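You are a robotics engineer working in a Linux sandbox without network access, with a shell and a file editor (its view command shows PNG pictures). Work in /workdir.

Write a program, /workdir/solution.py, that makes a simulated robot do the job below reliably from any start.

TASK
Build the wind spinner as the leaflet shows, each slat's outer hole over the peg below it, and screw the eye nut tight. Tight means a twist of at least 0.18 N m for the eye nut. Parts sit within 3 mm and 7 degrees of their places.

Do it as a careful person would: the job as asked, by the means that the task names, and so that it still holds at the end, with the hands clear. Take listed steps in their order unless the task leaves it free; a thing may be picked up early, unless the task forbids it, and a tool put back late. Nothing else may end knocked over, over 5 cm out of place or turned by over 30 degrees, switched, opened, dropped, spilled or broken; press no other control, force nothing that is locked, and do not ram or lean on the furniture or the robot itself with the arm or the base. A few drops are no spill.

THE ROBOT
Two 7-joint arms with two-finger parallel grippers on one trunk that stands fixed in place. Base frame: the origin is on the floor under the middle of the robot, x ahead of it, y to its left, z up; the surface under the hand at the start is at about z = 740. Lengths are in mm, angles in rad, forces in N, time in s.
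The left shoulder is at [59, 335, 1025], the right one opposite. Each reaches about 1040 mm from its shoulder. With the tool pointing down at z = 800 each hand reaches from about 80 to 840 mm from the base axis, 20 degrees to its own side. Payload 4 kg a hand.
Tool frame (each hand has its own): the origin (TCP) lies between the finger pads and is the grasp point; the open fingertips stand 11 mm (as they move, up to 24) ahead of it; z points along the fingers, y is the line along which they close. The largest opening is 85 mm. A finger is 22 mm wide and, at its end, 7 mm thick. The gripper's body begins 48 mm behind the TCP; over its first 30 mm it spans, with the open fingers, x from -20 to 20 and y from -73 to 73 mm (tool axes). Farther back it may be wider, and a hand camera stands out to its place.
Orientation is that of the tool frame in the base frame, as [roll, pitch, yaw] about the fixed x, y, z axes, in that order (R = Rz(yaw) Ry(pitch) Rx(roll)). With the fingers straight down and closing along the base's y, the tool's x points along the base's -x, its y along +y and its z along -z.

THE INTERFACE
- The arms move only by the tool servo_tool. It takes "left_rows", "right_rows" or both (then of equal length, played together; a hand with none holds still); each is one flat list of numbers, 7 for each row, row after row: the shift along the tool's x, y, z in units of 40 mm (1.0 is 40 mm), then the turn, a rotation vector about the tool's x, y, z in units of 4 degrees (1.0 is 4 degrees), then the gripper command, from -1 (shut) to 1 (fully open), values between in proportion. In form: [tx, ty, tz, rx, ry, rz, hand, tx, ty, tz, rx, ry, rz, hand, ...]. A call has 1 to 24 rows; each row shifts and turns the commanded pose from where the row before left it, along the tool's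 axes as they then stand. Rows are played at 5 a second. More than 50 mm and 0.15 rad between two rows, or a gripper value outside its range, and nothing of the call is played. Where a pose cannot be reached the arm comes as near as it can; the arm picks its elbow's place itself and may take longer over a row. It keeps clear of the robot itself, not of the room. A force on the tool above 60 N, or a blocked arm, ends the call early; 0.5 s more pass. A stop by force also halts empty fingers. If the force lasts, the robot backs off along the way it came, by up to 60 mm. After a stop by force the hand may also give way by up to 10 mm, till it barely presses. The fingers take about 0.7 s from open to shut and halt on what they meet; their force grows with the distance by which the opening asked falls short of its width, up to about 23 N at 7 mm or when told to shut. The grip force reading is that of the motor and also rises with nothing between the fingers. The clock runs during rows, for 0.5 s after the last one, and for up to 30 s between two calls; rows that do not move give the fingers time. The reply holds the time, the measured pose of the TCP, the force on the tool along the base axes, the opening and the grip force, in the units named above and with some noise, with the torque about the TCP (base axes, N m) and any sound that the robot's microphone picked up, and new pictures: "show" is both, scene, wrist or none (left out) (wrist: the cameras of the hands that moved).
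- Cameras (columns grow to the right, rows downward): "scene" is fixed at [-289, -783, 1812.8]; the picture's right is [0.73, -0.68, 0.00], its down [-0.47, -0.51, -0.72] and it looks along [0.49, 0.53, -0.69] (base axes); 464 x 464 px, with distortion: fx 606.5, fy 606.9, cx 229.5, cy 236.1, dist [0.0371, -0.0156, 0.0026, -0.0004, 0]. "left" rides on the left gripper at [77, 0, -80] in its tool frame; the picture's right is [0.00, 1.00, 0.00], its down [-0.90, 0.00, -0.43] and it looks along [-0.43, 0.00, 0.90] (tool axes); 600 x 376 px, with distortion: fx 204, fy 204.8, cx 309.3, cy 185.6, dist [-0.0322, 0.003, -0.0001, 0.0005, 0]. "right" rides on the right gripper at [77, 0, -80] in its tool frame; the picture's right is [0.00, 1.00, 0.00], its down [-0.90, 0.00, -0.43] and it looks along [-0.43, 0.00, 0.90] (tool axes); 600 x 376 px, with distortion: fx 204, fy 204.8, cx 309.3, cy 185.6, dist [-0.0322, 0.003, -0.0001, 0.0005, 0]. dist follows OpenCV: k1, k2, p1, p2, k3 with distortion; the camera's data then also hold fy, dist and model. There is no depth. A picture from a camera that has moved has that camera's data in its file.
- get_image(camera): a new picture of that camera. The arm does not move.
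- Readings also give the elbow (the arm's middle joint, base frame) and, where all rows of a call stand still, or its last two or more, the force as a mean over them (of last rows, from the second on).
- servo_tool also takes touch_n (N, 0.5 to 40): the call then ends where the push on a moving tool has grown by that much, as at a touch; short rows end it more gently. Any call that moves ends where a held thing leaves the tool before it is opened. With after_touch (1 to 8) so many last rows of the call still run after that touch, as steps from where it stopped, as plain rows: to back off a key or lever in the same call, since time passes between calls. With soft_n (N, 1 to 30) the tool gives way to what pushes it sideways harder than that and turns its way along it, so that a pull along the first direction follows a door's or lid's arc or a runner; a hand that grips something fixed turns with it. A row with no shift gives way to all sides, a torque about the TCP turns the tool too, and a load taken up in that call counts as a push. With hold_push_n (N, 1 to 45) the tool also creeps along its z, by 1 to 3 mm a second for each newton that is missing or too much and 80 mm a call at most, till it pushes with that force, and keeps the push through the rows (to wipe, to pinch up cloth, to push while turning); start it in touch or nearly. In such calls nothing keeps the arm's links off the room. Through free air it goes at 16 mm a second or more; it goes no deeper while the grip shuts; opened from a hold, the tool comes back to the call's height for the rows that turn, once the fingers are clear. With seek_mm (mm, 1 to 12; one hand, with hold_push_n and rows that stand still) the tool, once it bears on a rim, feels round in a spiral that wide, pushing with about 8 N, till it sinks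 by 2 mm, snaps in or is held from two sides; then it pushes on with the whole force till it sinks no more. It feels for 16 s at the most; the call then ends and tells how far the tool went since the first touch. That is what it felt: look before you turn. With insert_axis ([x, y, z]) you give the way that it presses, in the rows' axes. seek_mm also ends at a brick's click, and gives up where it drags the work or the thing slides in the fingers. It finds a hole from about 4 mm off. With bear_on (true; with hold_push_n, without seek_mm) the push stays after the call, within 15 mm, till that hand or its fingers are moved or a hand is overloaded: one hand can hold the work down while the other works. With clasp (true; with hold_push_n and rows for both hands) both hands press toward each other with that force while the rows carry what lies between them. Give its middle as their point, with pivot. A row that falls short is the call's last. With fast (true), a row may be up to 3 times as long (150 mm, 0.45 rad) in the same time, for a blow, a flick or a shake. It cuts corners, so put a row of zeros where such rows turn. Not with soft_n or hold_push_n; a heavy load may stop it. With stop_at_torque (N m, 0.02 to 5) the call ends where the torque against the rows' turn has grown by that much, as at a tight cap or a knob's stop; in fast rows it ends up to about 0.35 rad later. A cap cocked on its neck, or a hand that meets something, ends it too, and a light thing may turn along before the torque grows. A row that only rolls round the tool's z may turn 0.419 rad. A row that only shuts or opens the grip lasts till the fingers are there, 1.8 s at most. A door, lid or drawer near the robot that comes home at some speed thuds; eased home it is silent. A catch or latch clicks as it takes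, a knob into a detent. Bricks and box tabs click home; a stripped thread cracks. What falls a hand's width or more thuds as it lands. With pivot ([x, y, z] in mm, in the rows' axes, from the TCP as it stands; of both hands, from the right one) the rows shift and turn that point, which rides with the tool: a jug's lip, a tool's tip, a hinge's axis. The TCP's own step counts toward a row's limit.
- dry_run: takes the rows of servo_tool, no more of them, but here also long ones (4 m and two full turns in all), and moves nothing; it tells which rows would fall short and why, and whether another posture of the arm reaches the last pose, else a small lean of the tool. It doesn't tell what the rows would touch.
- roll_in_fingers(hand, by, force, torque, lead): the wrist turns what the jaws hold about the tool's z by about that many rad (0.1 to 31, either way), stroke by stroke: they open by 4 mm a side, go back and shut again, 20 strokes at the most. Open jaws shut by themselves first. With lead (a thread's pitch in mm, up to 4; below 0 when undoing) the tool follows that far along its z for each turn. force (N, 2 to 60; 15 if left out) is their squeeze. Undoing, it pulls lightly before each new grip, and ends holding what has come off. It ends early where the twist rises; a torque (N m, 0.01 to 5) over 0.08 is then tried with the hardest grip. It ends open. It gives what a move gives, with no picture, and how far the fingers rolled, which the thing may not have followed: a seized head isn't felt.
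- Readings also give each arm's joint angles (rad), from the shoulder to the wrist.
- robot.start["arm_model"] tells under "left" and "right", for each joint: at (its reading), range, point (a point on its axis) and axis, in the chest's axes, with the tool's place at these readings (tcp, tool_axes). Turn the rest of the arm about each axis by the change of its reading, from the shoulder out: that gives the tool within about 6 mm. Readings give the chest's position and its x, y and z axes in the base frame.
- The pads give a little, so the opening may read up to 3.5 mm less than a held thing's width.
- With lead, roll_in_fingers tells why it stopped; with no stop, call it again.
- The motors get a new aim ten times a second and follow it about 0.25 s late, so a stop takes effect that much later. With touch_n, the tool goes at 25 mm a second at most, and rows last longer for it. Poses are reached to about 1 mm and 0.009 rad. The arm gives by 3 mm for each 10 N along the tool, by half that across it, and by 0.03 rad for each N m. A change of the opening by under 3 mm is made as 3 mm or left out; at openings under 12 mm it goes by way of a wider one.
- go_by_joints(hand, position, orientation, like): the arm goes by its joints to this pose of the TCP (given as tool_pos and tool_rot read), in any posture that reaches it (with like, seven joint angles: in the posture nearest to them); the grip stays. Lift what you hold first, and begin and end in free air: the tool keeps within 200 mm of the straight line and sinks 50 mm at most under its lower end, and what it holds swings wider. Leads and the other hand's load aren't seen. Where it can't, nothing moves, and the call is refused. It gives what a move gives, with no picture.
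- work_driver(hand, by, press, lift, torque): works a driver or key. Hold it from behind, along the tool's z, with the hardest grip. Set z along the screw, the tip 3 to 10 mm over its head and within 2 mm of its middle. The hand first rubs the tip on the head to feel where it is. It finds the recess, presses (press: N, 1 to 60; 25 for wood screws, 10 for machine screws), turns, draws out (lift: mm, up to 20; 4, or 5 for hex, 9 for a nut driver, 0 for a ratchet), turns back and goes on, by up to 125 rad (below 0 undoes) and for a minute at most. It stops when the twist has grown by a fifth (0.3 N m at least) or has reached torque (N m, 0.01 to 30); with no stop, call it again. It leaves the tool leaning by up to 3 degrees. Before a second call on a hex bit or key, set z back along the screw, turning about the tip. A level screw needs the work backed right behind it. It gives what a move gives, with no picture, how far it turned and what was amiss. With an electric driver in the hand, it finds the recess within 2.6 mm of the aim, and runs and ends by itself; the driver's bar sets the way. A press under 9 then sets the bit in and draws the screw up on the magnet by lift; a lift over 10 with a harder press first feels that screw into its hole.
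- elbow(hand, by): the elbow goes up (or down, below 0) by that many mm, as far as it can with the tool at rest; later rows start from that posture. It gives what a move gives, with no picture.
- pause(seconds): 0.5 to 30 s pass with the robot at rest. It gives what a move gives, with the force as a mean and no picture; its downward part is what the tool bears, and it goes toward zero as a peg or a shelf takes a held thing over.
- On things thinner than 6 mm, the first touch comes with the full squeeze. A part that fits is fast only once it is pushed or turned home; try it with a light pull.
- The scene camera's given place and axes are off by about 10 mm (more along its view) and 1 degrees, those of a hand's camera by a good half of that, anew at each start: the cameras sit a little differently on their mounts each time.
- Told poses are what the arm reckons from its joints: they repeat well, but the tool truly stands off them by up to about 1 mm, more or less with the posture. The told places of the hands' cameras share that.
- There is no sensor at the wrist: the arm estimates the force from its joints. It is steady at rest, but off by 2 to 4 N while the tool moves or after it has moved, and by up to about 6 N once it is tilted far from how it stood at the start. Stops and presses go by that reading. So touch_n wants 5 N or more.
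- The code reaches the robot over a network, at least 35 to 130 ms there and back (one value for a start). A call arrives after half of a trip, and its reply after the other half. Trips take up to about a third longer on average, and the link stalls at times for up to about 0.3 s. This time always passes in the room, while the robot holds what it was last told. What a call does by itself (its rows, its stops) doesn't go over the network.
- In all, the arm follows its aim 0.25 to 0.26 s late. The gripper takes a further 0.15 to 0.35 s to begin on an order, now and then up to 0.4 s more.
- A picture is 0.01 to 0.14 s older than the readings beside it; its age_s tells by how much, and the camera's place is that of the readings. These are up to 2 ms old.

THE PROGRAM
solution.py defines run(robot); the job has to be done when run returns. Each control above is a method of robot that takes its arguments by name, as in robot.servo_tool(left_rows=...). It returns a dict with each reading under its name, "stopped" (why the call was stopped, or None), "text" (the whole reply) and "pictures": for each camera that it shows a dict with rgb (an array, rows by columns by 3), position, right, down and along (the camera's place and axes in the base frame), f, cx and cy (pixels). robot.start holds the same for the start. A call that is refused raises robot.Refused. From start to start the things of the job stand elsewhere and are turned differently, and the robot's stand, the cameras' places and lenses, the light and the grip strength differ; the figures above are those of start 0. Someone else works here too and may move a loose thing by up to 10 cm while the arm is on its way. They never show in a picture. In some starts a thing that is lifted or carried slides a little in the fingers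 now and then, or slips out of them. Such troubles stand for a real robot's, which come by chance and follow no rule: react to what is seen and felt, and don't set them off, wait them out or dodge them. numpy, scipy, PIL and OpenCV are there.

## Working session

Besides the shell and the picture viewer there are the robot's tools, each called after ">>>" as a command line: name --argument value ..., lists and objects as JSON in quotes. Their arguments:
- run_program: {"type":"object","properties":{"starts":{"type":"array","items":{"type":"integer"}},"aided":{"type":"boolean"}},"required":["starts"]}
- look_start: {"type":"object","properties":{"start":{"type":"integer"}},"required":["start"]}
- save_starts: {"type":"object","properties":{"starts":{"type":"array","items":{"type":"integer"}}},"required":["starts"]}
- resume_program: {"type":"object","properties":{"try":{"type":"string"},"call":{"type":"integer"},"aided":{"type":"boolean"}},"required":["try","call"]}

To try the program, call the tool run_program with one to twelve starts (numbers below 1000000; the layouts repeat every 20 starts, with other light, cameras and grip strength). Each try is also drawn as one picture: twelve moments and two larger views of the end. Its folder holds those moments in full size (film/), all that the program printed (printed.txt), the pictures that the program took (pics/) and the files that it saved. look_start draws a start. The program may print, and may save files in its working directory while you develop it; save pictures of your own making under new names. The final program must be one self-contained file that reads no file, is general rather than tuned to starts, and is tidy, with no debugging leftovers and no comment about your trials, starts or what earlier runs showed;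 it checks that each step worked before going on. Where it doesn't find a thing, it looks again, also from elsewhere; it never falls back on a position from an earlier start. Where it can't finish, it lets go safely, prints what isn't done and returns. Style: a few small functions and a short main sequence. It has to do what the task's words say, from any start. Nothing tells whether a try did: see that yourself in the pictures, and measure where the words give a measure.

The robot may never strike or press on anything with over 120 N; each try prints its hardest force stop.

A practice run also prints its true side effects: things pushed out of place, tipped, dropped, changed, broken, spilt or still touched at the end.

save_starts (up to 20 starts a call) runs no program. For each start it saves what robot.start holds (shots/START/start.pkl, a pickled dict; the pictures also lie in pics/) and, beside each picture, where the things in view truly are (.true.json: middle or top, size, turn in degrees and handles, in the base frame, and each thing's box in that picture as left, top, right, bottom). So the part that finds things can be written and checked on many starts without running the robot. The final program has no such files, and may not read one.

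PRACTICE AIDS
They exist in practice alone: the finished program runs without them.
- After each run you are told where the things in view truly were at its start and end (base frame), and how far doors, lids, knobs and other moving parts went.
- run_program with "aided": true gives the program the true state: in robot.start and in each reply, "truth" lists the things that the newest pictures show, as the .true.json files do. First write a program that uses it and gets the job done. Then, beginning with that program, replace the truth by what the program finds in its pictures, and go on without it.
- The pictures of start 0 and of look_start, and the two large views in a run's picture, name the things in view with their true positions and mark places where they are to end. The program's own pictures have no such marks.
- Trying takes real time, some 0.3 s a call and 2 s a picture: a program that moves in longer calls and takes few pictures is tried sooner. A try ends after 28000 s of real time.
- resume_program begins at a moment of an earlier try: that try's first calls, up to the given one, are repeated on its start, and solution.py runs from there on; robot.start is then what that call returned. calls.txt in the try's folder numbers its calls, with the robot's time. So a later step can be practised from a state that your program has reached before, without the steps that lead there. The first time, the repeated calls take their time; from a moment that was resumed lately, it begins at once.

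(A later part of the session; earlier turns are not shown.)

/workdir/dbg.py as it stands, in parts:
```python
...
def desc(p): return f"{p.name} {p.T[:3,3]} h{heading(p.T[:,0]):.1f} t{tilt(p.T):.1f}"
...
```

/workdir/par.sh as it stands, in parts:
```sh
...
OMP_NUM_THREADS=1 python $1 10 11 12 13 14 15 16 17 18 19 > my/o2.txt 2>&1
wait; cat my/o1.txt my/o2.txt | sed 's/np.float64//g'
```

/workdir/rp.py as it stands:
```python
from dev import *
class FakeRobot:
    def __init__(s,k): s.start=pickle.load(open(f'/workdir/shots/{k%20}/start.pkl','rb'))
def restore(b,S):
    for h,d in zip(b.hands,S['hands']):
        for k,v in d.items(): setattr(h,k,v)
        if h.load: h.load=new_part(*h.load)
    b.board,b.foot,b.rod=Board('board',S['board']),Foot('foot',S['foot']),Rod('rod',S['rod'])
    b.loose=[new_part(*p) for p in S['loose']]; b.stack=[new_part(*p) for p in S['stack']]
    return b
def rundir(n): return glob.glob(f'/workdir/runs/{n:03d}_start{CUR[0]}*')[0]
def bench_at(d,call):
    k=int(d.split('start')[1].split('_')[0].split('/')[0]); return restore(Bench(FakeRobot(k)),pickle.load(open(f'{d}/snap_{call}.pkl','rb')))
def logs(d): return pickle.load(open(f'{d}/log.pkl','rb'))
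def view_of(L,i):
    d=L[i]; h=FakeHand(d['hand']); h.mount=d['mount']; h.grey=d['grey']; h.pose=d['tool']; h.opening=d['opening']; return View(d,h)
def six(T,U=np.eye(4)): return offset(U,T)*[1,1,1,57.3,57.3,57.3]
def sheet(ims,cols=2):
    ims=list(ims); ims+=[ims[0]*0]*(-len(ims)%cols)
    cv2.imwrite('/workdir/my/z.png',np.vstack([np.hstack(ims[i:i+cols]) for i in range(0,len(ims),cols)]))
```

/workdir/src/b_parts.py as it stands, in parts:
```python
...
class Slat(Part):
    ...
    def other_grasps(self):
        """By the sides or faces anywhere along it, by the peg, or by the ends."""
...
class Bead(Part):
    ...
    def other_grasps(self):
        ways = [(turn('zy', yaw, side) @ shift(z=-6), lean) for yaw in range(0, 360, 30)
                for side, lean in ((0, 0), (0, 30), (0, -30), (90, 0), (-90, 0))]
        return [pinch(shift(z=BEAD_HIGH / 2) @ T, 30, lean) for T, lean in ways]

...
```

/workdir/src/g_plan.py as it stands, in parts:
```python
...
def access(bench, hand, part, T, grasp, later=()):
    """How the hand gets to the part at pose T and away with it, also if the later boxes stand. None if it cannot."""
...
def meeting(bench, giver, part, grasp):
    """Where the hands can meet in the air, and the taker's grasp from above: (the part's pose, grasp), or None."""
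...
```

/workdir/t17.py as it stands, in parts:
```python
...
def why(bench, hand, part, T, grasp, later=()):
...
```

```bash
cd /workdir; cat > t24.py <<'EOF'
from t17 import *
for call in (376,420,644):
  b=bench_at('runs/033_start59',call)
  p=b.loose[0]; print(call,desc(p))
  for h in b.hands:
    for g in p.other_grasps():
      at=p.T@g.pose
      if at[2,2]>-0.55: continue
      w=access(b,h,p,p.T,g)
      print(h.name,g.width,at[:3,2],w and round(w.rating,1),w and bool(meeting(b,h,p,g)),str(why(b,h,p,p.T,g)).replace('np.float64','')[:100])
EOF
python t24.py; awk '$1>=376 && $1<=388' runs/033_start59/trace.txt | sed 's/ M\[[^]]*\]//;s/ q\[[^]]*\]//' | cut -c1-200; grep -E '^\[(37[6-9]|38[0-9]) ' runs/033_start59/printed.txt | cut -c1-200
```

```text
376 nut     [444.46 -81.62 768.33] head   158.0 tilt  103.2
left 23.5 [-0.21 -0.42 -0.88] 4.0 True ('room 1.00', [((0.95), 1, array([435.,  68., 746.])), ((0.95), 1, array([435.,  68., 746.])), ((0.9
left 23.5 [-0.13 -0.2  -0.97] 4.8 True ('room 1.00', [((2.55), 1, array([435.,  68., 746.])), ((2.55), 1, array([435.,  68., 746.])), ((2.5
left 23.5 [ 0.    0.13 -0.99] 4.8 True ('room 1.00', [((4.07), 1, array([435.,  68., 746.])), ((4.07), 1, array([435.,  68., 746.])), ((4.0
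left 23.5 [ 0.13  0.43 -0.89] 3.4 True ('room -0.29', [((2.13), 1, array([435.,  68., 746.])), ((2.13), 1, array([435.,  68., 746.])), ((2.
left 23.5 [-0.21 -0.42 -0.88] 4.0 True ('room 1.00', [((0.95), 1, array([435.,  68., 746.])), ((0.95), 1, array([435.,  68., 746.])), ((0.9
left 23.5 [-0.13 -0.2  -0.97] 4.8 True ('room 1.00', [((2.55), 1, array([435.,  68., 746.])), ((2.55), 1, array([435.,  68., 746.])), ((2.5
left 23.5 [ 0.    0.13 -0.99] 4.8 True ('room 1.00', [((4.07), 1, array([435.,  68., 746.])), ((4.07), 1, array([435.,  68., 746.])), ((4.0
left 23.5 [ 0.13  0.43 -0.89] 3.4 True ('room -0.29', [((2.13), 1, array([435.,  68., 746.])), ((2.13), 1, array([435.,  68., 746.])), ((2.
right 23.5 [-0.21 -0.42 -0.88] 3.4 True ('room 0.15', [((0.95), 1, array([435.,  68., 746.])), ((0.95), 1, array([435.,  68., 746.])), ((0.9
right 23.5 [-0.13 -0.2  -0.97] 5.1 True ('room 1.00', [((2.55), 1, array([435.,  68., 746.])), ((2.55), 1, array([435.,  68., 746.])), ((2.5
right 23.5 [ 0.    0.13 -0.99] 5.2 True ('room 1.00', [((4.07), 1, array([435.,  68., 746.])), ((4.07), 1, array([435.,  68., 746.])), ((4.0
right 23.5 [ 0.13  0.43 -0.89] 5.1 True ('room 1.00', [((2.13), 1, array([435.,  68., 746.])), ((2.13), 1, array([435.,  68., 746.])), ((2.1
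right 23.5 [-0.21 -0.42 -0.88] 3.4 True ('room 0.07', [((0.95), 1, array([435.,  68., 746.])), ((0.95), 1, array([435.,  68., 746.])), ((0.9
right 23.5 [-0.13 -0.2  -0.97] 5.1 True ('room 1.00', [((2.55), 1, array([435.,  68., 746.])), ((2.55), 1, array([435.,  68., 746.])), ((2.5
right 23.5 [ 0.    0.13 -0.99] 5.2 True ('room 1.00', [((4.07), 1, array([435.,  68., 746.])), ((4.07), 1, array([435.,  68., 746.])), ((4.0
right 23.5 [ 0.13  0.43 -0.89] 5.1 True ('room 1.00', [((2.13), 1, array([435.,  68., 746.])), ((2.13), 1, array([435.,  68., 746.])), ((2.1
420 nut     [453.91 -84.91 767.37] head   166.8 tilt   99.4
left 23.5 [-0.34 -0.35 -0.87] None None ('room 1.00', [((-4.25), 1, array([435.,  68., 746.])), ((-4.06), 1, array([435.,  68., 746.])), ((-
left 23.5 [-0.3  -0.1  -0.95] None None ('room 1.00', [((-2.34), 1, array([435.,  68., 746.])), ((-2.2), 1, array([435.,  68., 746.])), ((-2
left 23.5 [-0.22  0.23 -0.95] None None ('room 1.00', [((-2.07), 1, array([435.,  68., 746.])), ((-1.93), 1, array([435.,  68., 746.])), ((-
left 23.5 [-0.11  0.54 -0.83] None None ('room -1.00', [((-4.12), 1, array([435.,  68., 746.])), ((-3.9), 1, array([435.,  68., 746.])), ((-
left 23.5 [-0.34 -0.35 -0.87] None None ('room 1.00', [((-4.25), 1, array([435.,  68., 746.])), ((-4.06), 1, array([435.,  68., 746.])), ((-
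left 23.5 [-0.3  -0.1  -0.95] None None ('room 1.00', [((-2.34), 1, array([435.,  68., 746.])), ((-2.2), 1, array([435.,  68., 746.])), ((-2
left 23.5 [-0.22  0.23 -0.95] None None ('room 1.00', [((-2.07), 1, array([435.,  68., 746.])), ((-1.93), 1, array([435.,  68., 746.])), ((-
left 23.5 [-0.11  0.54 -0.83] None None ('room -1.00', [((-4.12), 1, array([435.,  68., 746.])), ((-3.9), 1, array([435.,  68., 746.])), ((-
right 23.5 [-0.34 -0.35 -0.87] None None ('room 1.00', [((-4.25), 1, array([435.,  68., 746.])), ((-4.06), 1, array([435.,  68., 746.])), ((-
right 23.5 [-0.3  -0.1  -0.95] None None ('room 1.00', [((-2.34), 1, array([435.,  68., 746.])), ((-2.2), 1, array([435.,  68., 746.])), ((-2
right 23.5 [-0.22  0.23 -0.95] None None ('room 1.00', [((-2.07), 1, array([435.,  68., 746.])), ((-1.93), 1, array([435.,  68., 746.])), ((-
right 23.5 [-0.11  0.54 -0.83] None None ('room 1.00', [((-4.12), 1, array([435.,  68., 746.])), ((-3.9), 1, array([435.,  68., 746.])), ((-3
right 23.5 [-0.34 -0.35 -0.87] None None ('room 1.00', [((-4.25), 1, array([435.,  68., 746.])), ((-4.06), 1, array([435.,  68., 746.])), ((-
right 23.5 [-0.3  -0.1  -0.95] None None ('room 1.00', [((-2.34), 1, array([435.,  68., 746.])), ((-2.2), 1, array([435.,  68., 746.])), ((-2
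right 23.5 [-0.22  0.23 -0.95] None None ('room 1.00', [((-2.07), 1, array([435.,  68., 746.])), ((-1.93), 1, array([435.,  68., 746.])), ((-
right 23.5 [-0.11  0.54 -0.83] None None ('room 1.00', [((-4.12), 1, array([435.,  68., 746.])), ((-3.9), 1, array([435.,  68., 746.])), ((-3
644 nut     [453.72 -84.9  768.34] head   164.5 tilt  103.8
left 23.5 [-0.37 -0.41 -0.83] None None ('room 1.00', [((-4.26), 1, array([435.,  68., 746.])), ((-3.99), 1, array([435.,  68., 746.])), ((-
left 23.5 [-0.33 -0.17 -0.93] None None ('room 1.00', [((-2.67), 1, array([435.,  68., 746.])), ((-2.47), 1, array([435.,  68., 746.])), ((-
left 23.5 [-0.25  0.17 -0.95] None None ('room 1.00', [((-0.75), 1, array([435.,  68., 746.])), ((-0.58), 1, array([435.,  68., 746.])), ((-
left 23.5 [-0.13  0.49 -0.86] None None ('room -1.00', [((-2.75), 1, array([435.,  68., 746.])), ((-2.51), 1, array([435.,  68., 746.])), ((
left 23.5 [-0.37 -0.41 -0.83] None None ('room 1.00', [((-4.26), 1, array([435.,  68., 746.])), ((-3.99), 1, array([435.,  68., 746.])), ((-
left 23.5 [-0.33 -0.17 -0.93] None None ('room 1.00', [((-2.67), 1, array([435.,  68., 746.])), ((-2.47), 1, array([435.,  68., 746.])), ((-
left 23.5 [-0.25  0.17 -0.95] None None ('room 1.00', [((-0.75), 1, array([435.,  68., 746.])), ((-0.58), 1, array([435.,  68., 746.])), ((-
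left 23.5 [-0.13  0.49 -0.86] None None ('room -1.00', [((-2.75), 1, array([435.,  68., 746.])), ((-2.51), 1, array([435.,  68., 746.])), ((
right 23.5 [-0.37 -0.41 -0.83] None None ('room 0.96', [((-4.26), 1, array([435.,  68., 746.])), ((-3.99), 1, array([435.,  68., 746.])), ((-
right 23.5 [-0.33 -0.17 -0.93] None None ('room 0.85', [((-2.67), 1, array([435.,  68., 746.])), ((-2.47), 1, array([435.,  68., 746.])), ((-
right 23.5 [-0.25  0.17 -0.95] None None ('room 1.00', [((-0.75), 1, array([435.,  68., 746.])), ((-0.58), 1, array([435.,  68., 746.])), ((-
right 23.5 [-0.13  0.49 -0.86] None None ('room 1.00', [((-2.75), 1, array([435.,  68., 746.])), ((-2.51), 1, array([435.,  68., 746.])), ((-
right 23.5 [-0.37 -0.41 -0.83] None None ('room 0.96', [((-4.26), 1, array([435.,  68., 746.])), ((-3.99), 1, array([435.,  68., 746.])), ((-
right 23.5 [-0.33 -0.17 -0.93] None None ('room 0.85', [((-2.67), 1, array([435.,  68., 746.])), ((-2.47), 1, array([435.,  68., 746.])), ((-
right 23.5 [-0.25  0.17 -0.95] None None ('room 1.00', [((-0.75), 1, array([435.,  68., 746.])), ((-0.58), 1, array([435.,  68., 746.])), ((-
right 23.5 [-0.13  0.49 -0.86] None None ('room 1.00', [((-2.75), 1, array([435.,  68., 746.])), ((-2.51), 1, array([435.,  68., 746.])), ((-
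376 827.5 servo l n1  p[ 377.9   93.6 1004.1] r[ 179.9   -1.7 -113.1] F[ 0.5 -0.3  0.7] op85.2 gf0.2 
377 831.5 go_by l n0  p[ 379.5  520.7 1060.3] r[180.    0.1 -59.9] F[ 1.1 -1.9  0.4] op85.2 gf0.0 
378 843.7 go_by r n0  p[456.6 -62.5 989.8] r[ 177.2  -13.3 -111.2] F[ 0.8  0.9 -0.2] op85.2 gf0.2 
379 845.3 servo r n4  p[456.4 -62.5 851.7] r[ 177.2  -13.3 -111.2] F[-1.3 -0.4  1.2] op85.2 gf0.2 
380 846.0 servo r n1  p[456.5 -62.4 852.1] r[ 177.2  -13.3 -111.2] F[-1.2 -0.5  1.2] op85.2 gf0.0 
381 847.7 servo r n1  p[456.5 -62.4 852.1] r[ 177.2  -13.3 -111.2] F[-1.2 -0.5  1.2] op40.4 gf0.1 
382 848.5 servo r n1  p[450.7 -69.  813.2] r[ 177.1  -13.2 -105.4] F[-1.8 -0.5 -0.2] op40.4 gf0.0 
383 850.3 servo r n6 {'touch_n': 9} p[447.8 -75.5 783.3] r[ 177.1  -13.2 -105.5] F[-1.6 -0.4  0.7] op40.4 gf0.0 
384 851.7 servo r n1  p[447.7 -75.1 783.5] r[ 177.2  -13.2 -105.5] F[-1.8 -0.8  0.6] op24.0 gf39.7 
385 853.1 servo r n1 {'touch_n': 15} p[447.7 -75.2 807.2] r[ 177.2  -13.2 -105.5] F[-0.4 -1.   0.2] op0.0 gf29.9 stopped in row 1 (right hand): the held thing left the tool; the commanded pose is now 
386 854.4 servo r n8 {'touch_n': 7} p[448.4 -75.2 804.3] r[ 177.2  -13.3 -105.5] F[-0.6 -1.1  1.1] op0.0 gf29.8 stopped in row 4 (right hand): the force on the tool changed by as much as was asked; th
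387 856.0 servo r n1  p[447.7 -75.9 804.2] r[ 177.   -13.3 -105.5] F[-0.8 -0.3  0.3] op40.0 gf0.0 
388 857.0 servo l n2  p[ 379.3  520.1 1130.2] r[180.    0.1 -60. ] F[0.1 0.4 0.1] op85.2 gf0.0 
[376 828s r1046] == step 11 nut
[376 828s r1046]   pick nut [444.46 -81.62 768.33] h158.0 t103.2 right lean 90 w23.5 op39.5 r6.0
[385 852s r1068]   stopped: servo_tool stopped in row 1 (right hand): the held thing left the tool; the commanded pose is now the measured one
```

```bash
cd /workdir; ls; wc -l src/*.py; cat src/a_geom.py src/b_parts.py
```

```text
col.py
dbg.py
dev.py
e1.py
ed.py
exp2.py
exp3.py
exp4.py
exp5.py
exp_common.py
geo.py
geo2.py
hd.py
leaf.py
lg.sh
lib0.py
mk.sh
mont.py
mont2.py
my
par.sh
pics
rp.py
runs
shots
solution.py
src
start0
surv
t1.py
t10.py
t11.py
t12.py
t13.py
t14.py
t15.py
t16.py
t17.py
t18.py
t19.py
t2.py
t20.py
t21.py
t22.py
t23.py
t24.py
t3.py
t4.py
t5.py
t6.py
t7.py
t8.py
t9.py
tab.py
vis0.py
x_nonut.py
x_res.py
  160 src/a_geom.py
  217 src/b_parts.py
  177 src/c_vision.py
  215 src/d_hand.py
  200 src/e_find.py
  178 src/f_bench.py
  123 src/g_plan.py
  251 src/h_act.py
   79 src/i_main.py
 1600 total
"""Builds the wind spinner: ten slats and a bead threaded on the rod, then the eye nut screwed tight.

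Lengths are in mm, angles in degrees, poses are 4 x 4 matrices in the base frame.
"""
import collections
import contextlib
import functools
import itertools

import cv2
import numpy as np
from scipy.spatial.transform import Rotation

inv, norm = np.linalg.inv, np.linalg.norm


# ---------------------------------------------------------------- geometry

def pose(place=(0, 0, 0), axes=np.eye(3)):
    T = np.eye(4)
    T[:3, :3], T[:3, 3] = axes, place
    return T


def shift(x=0, y=0, z=0):
    return pose((x, y, z))


def raised(T, height):
    return shift(z=height) @ T


def rotation(vector):
    return cv2.Rodrigues(np.array(vector, float))[0]


def turn(axes, *angles):
    """Turns about the moving axes, one after the other."""
    turns = [rotation(np.eye(3)['xyz'.index(axis)] * np.radians(angle)) for axis, angle in zip(axes, angles)]
    return pose(axes=functools.reduce(np.matmul, turns))


def apply(T, points):
    return np.asarray(points, float) @ T[:3, :3].T + T[:3, 3]


def unit(v):
    return v / (norm(v, axis=-1, keepdims=True) + 1e-12)


def wrap(angle):
    return (angle + 180) % 360 - 180


def heading(v):
    return np.degrees(np.arctan2(v[1], v[0]))


def tilt(T):
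    return np.degrees(np.arccos(np.clip(T[2, 2], -1, 1)))


def level(T):
    """The same place and heading, standing upright."""
    return pose(T[:3, 3]) @ turn('z', heading(T[:, 0]))


def offset(A, B):
    """Shift and rotation vector (rad) that take pose A to pose B, along the base axes."""
    return np.r_[B[:3, 3] - A[:3, 3], Rotation.from_matrix(B[:3, :3] @ A[:3, :3].T).as_rotvec()]


def moved(T, step):
    return pose(T[:3, 3] + step[:3], rotation(step[3:]) @ T[:3, :3])


def between(A, B, count):
    return [moved(A, step) for step in np.linspace(0, offset(A, B), count)]


def tool(yaw=0, lean=0):
    """Fingers down. At yaw 0 the hand's camera looks toward +x; lean swings the fingertips that way."""
    return turn('zy', yaw, 180 - lean)


def pointing_down(T):
    return moved(T, np.r_[0, 0, 0, Rotation.align_vectors([0, 0, -1], T[:3, 2])[0].as_rotvec()])


def grid(xs, ys, zs):
    return np.stack(np.meshgrid(xs, ys, zs, indexing='ij'), -1).reshape(-1, 3)


def box(low, high, T=np.eye(4)):
    """A solid box as (pose of its middle, half sizes)."""
    low, high = np.array(low, float), np.array(high, float)
    return T @ pose((low + high) / 2), (high - low) / 2


def disc_boxes(radius, height, T):
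    corner = np.array([0.98, 0.39, 0]) * radius
    return [box(-corner, corner + [0, 0, height], T @ turn('z', angle)) for angle in (0, 45, 90, 135)]


def grown(boxes, margin):
    return [(T, half + margin) for T, half in boxes]


def clearance(boxes, others):
    """The least gap between two sets of boxes along a separating axis, up to 40; not above zero where they overlap."""
    (A, a), (B, b) = (map(np.array, zip(*group)) for group in (boxes, others))
    u, v, apart = A[:, :3, :3].swapaxes(1, 2), B[:, :3, :3].swapaxes(1, 2), B[:, :3, 3] - A[:, None, :3, 3]
    i, j = np.nonzero((abs(apart) - a[:, None] @ abs(u) - (b[:, None] @ abs(v))[:, 0]).max(2) < 40)
    u, v = u[i], v[j]
    axes = np.hstack([u, v, unit(np.cross(u[:, :, None], v[:, None])).reshape(-1, 9, 3)]).swapaxes(1, 2)
    gaps = abs(apart[i, j, None] @ axes) - a[i, None] @ abs(u @ axes) - b[j, None] @ abs(v @ axes)
    return gaps.max((1, 2)).min(initial=40)


def hidden(points, eye, boxes):
    """Which of the points lie behind one of the boxes as seen from the eye."""
    blocked = np.zeros(len(points), bool)
    for T, half in boxes:
        start, ray = (eye - T[:3, 3]) @ T[:3, :3], T[:3, :3].T @ (points - eye).T + 1e-9
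        a, b = (-half - start)[:, None] / ray, (half - start)[:, None] / ray
        enter, leave = np.minimum(a, b).max(0), np.maximum(a, b).min(0)
        blocked |= (enter < leave) & (enter < 0.985) & (leave > 0)
    return blocked


def tip_reach(opening):
    """How far the fingertips stand ahead of the TCP."""
    return np.sqrt(57.15 ** 2 - (opening / 2 - 5) ** 2) - 32.1


@functools.cache
def finger_boxes(opening):
    tip, w = tip_reach(opening), opening / 2
    steps = [(11, w, w + 7.2, tip - 7, tip), (11, w, w + 14.5, tip - 39, tip - 7),
             (17, w - 4, w + 34, tip - 55, tip - 39), (20, 12, max(62, w + 37), -90, tip - 55)]
    return [box((-x, min(s * a, s * b), z0), (x, max(s * a, s * b), z1))
            for x, a, b, z0, z1 in steps for s in (1, -1)]


PALM = box((-23, -43, -90), (23, 43, -46))
HAND_BODY = [PALM, box((-43, -43, -140), (43, 43, -82)),
             box((-50, -50, -360), (50, 50, -137)), box((-56, -18, -118), (-30, 18, -79)),
             box((58, -19, -120), (102, 19, -77)), box((30, -51, -170), (88, 51, -134))]


def hand_boxes(T, opening):
    return [(T @ middle, half) for middle, half in finger_boxes(opening) + HAND_BODY]


Grasp = collections.namedtuple('Grasp', 'pose width')       # the tool's pose in the part's frame


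def pinch(T, width, lean=0):
    """A grasp along the y of T with the fingertips down to its origin."""
    return Grasp(T @ shift(z=11 * abs(np.sin(np.radians(lean)))) @ tool(0, lean) @ shift(z=-tip_reach(width)), width)


# ---------------------------------------------------------------- the parts' shapes

ORDER = ['blue', 'green', 'yellow', 'orange', 'red', 'red', 'orange', 'yellow', 'green', 'blue', 'bead']
LENGTH = {'blue': 80, 'green': 105, 'yellow': 130, 'orange': 155, 'red': 180}
WIDTH, THICK = 28, 13               # of every slat
ARM, PEG_TURN, PEG_HIGH = 24, 200, 8    # outer hole and peg lie this far from the rod, and this far apart
FOOT_HIGH, ROD_HIGH, BEAD_HIGH = 22, 179, 18
RING_HIGH, RING_RADIUS, RING_TUBE, PITCH = 27.5, 13.3, 3.2, 1      # of the eye nut
TABLE_Z, BOARD_SIZE = 740, (800, 320, 15)

# hue and its tolerance, range of saturation, range of brightness; the grey board counts as neutral and 1
COLOURS = {'red': (2, 9, 0.42, 2, 0.15, 9), 'orange': (21, 8, 0.57, 2, 0.15, 9), 'yellow': (48, 9, 0.48, 2, 0.15, 9),
           'green': (132, 35, 0.25, 2, 0.15, 9), 'blue': (218, 18, 0.33, 2, 0.15, 9),
           'nut': (43, 10, 0.46, 2, 0.15, 9), 'glint': (52, 13, 0.12, 2, 1.9, 9),
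           'bead': (32, 9, 0.22, 0.6, 0.4, 9), 'peg': (32, 14, 0.2, 0.58, 0.5, 9),
           'board': (0, 200, -1, 0.2, 0.6, 1.5), 'foot': (0, 200, -1, 0.28, -1, 0.78)}


def edge_line(a, b, out, outline, spacing=4):
    """Samples of an edge, one per row: place, direction, outward side, whether it is outline."""
    a, b = np.array(a, float), np.array(b, float)
    count = int(np.clip(norm(b - a) / spacing, 3, 30))
    samples = np.full((count, 10), [*a, *unit(b - a), *out, outline])
    samples[:, :3] += np.arange(1, count + 1)[:, None] / (count + 1) * (b - a)
    return samples


def edge_arc(middle, radius, count, outline=False, start=0.0, span=2 * np.pi):
    a = start + (np.arange(count) + 0.5) / count * span
    out = np.c_[np.cos(a), np.sin(a), 0 * a]
    return np.c_[middle + radius * out, -np.sin(a), np.cos(a), 0 * a, out, np.full(count, outline)]


def box_edges(eye, low, high):
    """The edges that show. The far edge of a side seen at a grazing angle counts as outline only."""
    bounds, found = np.array([low, high], float), []
    for i, j, si, sj in itertools.product(range(3), range(3), (0, 1), (0, 1)):
        if i < j:
            ends = bounds.copy()
            ends[:, i], ends[:, j] = bounds[si, i], bounds[sj, j]
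            out = np.zeros(3)
            out[i], out[j] = 2 * si - 1, 2 * sj - 1
            facing = (out * unit(eye - ends.mean(0)))[[i, j]]
            if facing.max() > 0:
                outline = facing.min() <= 0
                edge = edge_line(*ends, out, outline)
                narrow = facing[np.argmin((bounds[1] - bounds[0])[[j, i]])]
                found.append(np.c_[edge, np.full(len(edge), not (0 < narrow < 0.3 and outline))])
    return np.vstack(found)


def cylinder_edges(eye, radius, low, high, count):
    near = np.arctan2(eye[1], eye[0])
    half = np.arccos(min(radius / norm(eye[:2]), 1))
    found = []
    for a in (near - half, near + half):
        out = np.array([np.cos(a), np.sin(a), 0])
        found.append(edge_line(radius * out + [0, 0, low], radius * out + [0, 0, high], out, True, 2.5))
    for z, face_shows, way in ((low, eye[2] < low, -1), (high, eye[2] > high, 1)):
        found.append(edge_arc([0, 0, z], radius, count, not face_shows, near - half, 2 * half))
        if face_shows:
            found.append(edge_arc([0, 0, z], radius, count, True, near + half, 2 * np.pi - 2 * half))
        else:
            found[-1][:, 6:9] = [0, 0, way]
    return np.vstack(found)


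def sharp(*edges):
    """Marks edge samples as fit for exact measuring."""
    edges = np.vstack(edges)
    return np.c_[edges, np.ones(len(edges))]


class Part:
    """A thing of known shape. The origin is the middle of its underside."""
    low = high = None
    length = 30

    def __init__(self, name, T):
        self.name, self.T = name, T
        self.views = []     # that show it where it lies

    def boxes(self):
        return [box(self.low, self.high, self.T)]

    def at(self, T):
        return type(self)(self.name, T)

    def edges(self, eye):
        return box_edges(eye, self.low, self.high)


class Board(Part):
    """The grey work board. Its origin is the middle of its top."""
    low, high = np.multiply(BOARD_SIZE, (-0.5, -0.5, -1)), np.multiply(BOARD_SIZE, (0.5, 0.5, 0))


class Slat(Part):
    """Its x points from the middle hole to the outer hole."""
    peg = apply(turn('z', PEG_TURN), [ARM, 0, THICK])

    def __init__(self, name, T):
        super().__init__(name, T)
        self.length = LENGTH[name]
        self.low, self.high = (-self.length / 2, -WIDTH / 2, 0), (self.length / 2, WIDTH / 2, THICK)

    def boxes(self):
        return super().boxes() + [box(self.peg - [3, 3, 0], self.peg + [3, 3, PEG_HIGH], self.T)]

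    def proper_grasps(self):
        """By the sides at the middle hole, leaning so that the rod passes the hand."""
        return [pinch(turn('z', end) @ shift(-2, 0, 1.5), WIDTH, lean) for end in (0, 180) for lean in (35, 25, 0)]

    def other_grasps(self):
        """By the sides or faces anywhere along it, by the peg, or by the ends."""
        places = [along for along in (0, 20, -20, 45, -45, 70, -70) if abs(along) < self.length / 2 - 15]
        ways = [(0, -4, 0), (0, -4, 30), (0, -4, -30), (0, -1, 0), (0, 1, 0), (0, 3, 0), (12, -1, 0), (-12, -1, 0)]
        middle, grasps = shift(z=THICK / 2), []
        for side, end, along, (roll, z, lean) in itertools.product(range(0, 360, 90), (0, 180), places, ways):
            T = middle @ turn('xz', side + roll, end) @ shift(along, 0, z)
            grasps.append(pinch(T, THICK if side % 180 else WIDTH, lean))
        for yaw, z in itertools.product(range(0, 360, 90), (1.5, 3)):
            grasps.append(pinch(pose(self.peg + [0, 0, z]) @ turn('z', yaw), 6))
        for roll, yaw in itertools.product(range(0, 360, 20), (90, -90)) if self.length < 85 else ():
            grasps.append(pinch(middle @ turn('xz', roll, yaw) @ shift(z=-4), self.length))
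        return grasps

    def edges(self, eye):
        z = THICK - 0.5 if eye[2] > THICK / 2 else 0.5
        holes = [edge_arc([x, 0, z], 3.35, 10) for x in (0, ARM)]
        edges = box_edges(eye, self.low, self.high)
        return np.vstack([edges, sharp(*holes)]) if abs(unit(eye)[2]) > 0.25 else edges


class Foot(Part):
    """The rod's foot. Its x points to the peg."""

    def boxes(self):
        return disc_boxes(40, FOOT_HIGH - 2, self.T)

    def edges(self, eye):
        return sharp(cylinder_edges(eye, 40, 0, 18, 24), edge_arc([ARM, 0, FOOT_HIGH + PEG_HIGH - 1], 2.7, 10))


class Rod(Part):
    """The rod by itself, with the foot's origin."""
    low, high = (-3, -3, 0), (3, 3, ROD_HIGH)

    def edges(self, eye):
        edges = cylinder_edges(eye, 3, ROD_HIGH - 75, ROD_HIGH - 2, 1)
        return sharp(edges[edges[:, 5] > 0.5])


class Bead(Part):
    def boxes(self):
        return disc_boxes(15, BEAD_HIGH, self.T)

    def proper_grasps(self):
        return [pinch(turn('z', yaw) @ shift(z=2.5), 30) for yaw in range(0, 360, 45)]

    def other_grasps(self):
        ways = [(turn('zy', yaw, side) @ shift(z=-6), lean) for yaw in range(0, 360, 30)
                for side, lean in ((0, 0), (0, 30), (0, -30), (90, 0), (-90, 0))]
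        return [pinch(shift(z=BEAD_HIGH / 2) @ T, 30, lean) for T, lean in ways]

    def edges(self, eye):
        side = cylinder_edges(eye, 14.9, 4, 14, 14)
        top = edge_arc([0, 0, BEAD_HIGH], 11, 28, True)
        rim = side[(side[:, 9] > 0) & ((side[:, 2] < 13.9) | (abs(unit(eye)[2]) > 0.75))]
        far = top[(top[:, :2] @ unit(eye[:2]) < -5) & (abs(unit(eye)[2]) < 0.65)]
        return sharp(rim, far, edge_arc([0, 0, BEAD_HIGH - 1 if eye[2] > 9 else 1], 3.3, 12))


class Nut(Part):
    """Its z is the thread's axis, toward the ring; the ring lies in the x-z plane."""

    def boxes(self):
        ring = [box((-16, -3, 18), (16, 3, 44), self.T), box((-11, -3, 13), (11, 3, 18), self.T)]
        return disc_boxes(11.8, 13, self.T) + ring

    def proper_grasps(self):
        return [pinch(turn('z', yaw) @ shift(z=15), 2 * RING_TUBE) for yaw in (0, 180)]

    def other_grasps(self):
        """By the ring's faces from above, or by the body from the side."""
        grasps = [pinch(turn('z', yaw) @ shift(z=23), 2 * RING_TUBE, lean) for yaw in (0, 180) for lean in (0, 25, -25)]
        for side, yaw, (slant, z) in itertools.product((90, -90), (0, 180), ((75, 1.5), (90, 3), (110, 1), (130, -3))):
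            grasps.append(pinch(shift(z=z) @ turn('zyz', side, slant, yaw) @ shift(z=-8), 23.5))
        return grasps

    @staticmethod
    def contains(points):
        x, y, z = np.moveaxis(points, -1, 0)
        body = (np.hypot(x, y) < 11.5) & (z > 0) & (z < 13)
        return body | (np.hypot(np.hypot(x, z - RING_HIGH) - RING_RADIUS, y) < RING_TUBE)

    def edges(self, eye):
        a = np.linspace(-0.8, np.pi + 0.8, 22)
        middle = np.c_[RING_RADIUS * np.cos(a), 0 * a, RING_HIGH + RING_RADIUS * np.sin(a)]
        along = np.c_[-np.sin(a), 0 * a, np.cos(a)]
        out = unit(np.cross(along, eye - middle))
        ring = [np.c_[middle + s * RING_TUBE * out, along, s * out, np.ones(len(a))] for s in (1, -1)]
        edges = np.vstack([cylinder_edges(eye, 11.8, 0, 13, 12), *ring])
        edges = edges[edges[:, 9] > 0]
        beside = edges[:, :3] + edges[:, 6:9]
        sight = beside[:, None] + np.arange(-30, 31, 2.0)[:, None] * unit(beside - eye)[:, None]
        return sharp(edges[~self.contains(sight).any(1)])


def boxes_of(parts):
    return [solid for part in parts for solid in part.boxes()]


def new_part(name, T):
    return {'bead': Bead, 'nut': Nut}.get(name, Slat)(name, T)
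```

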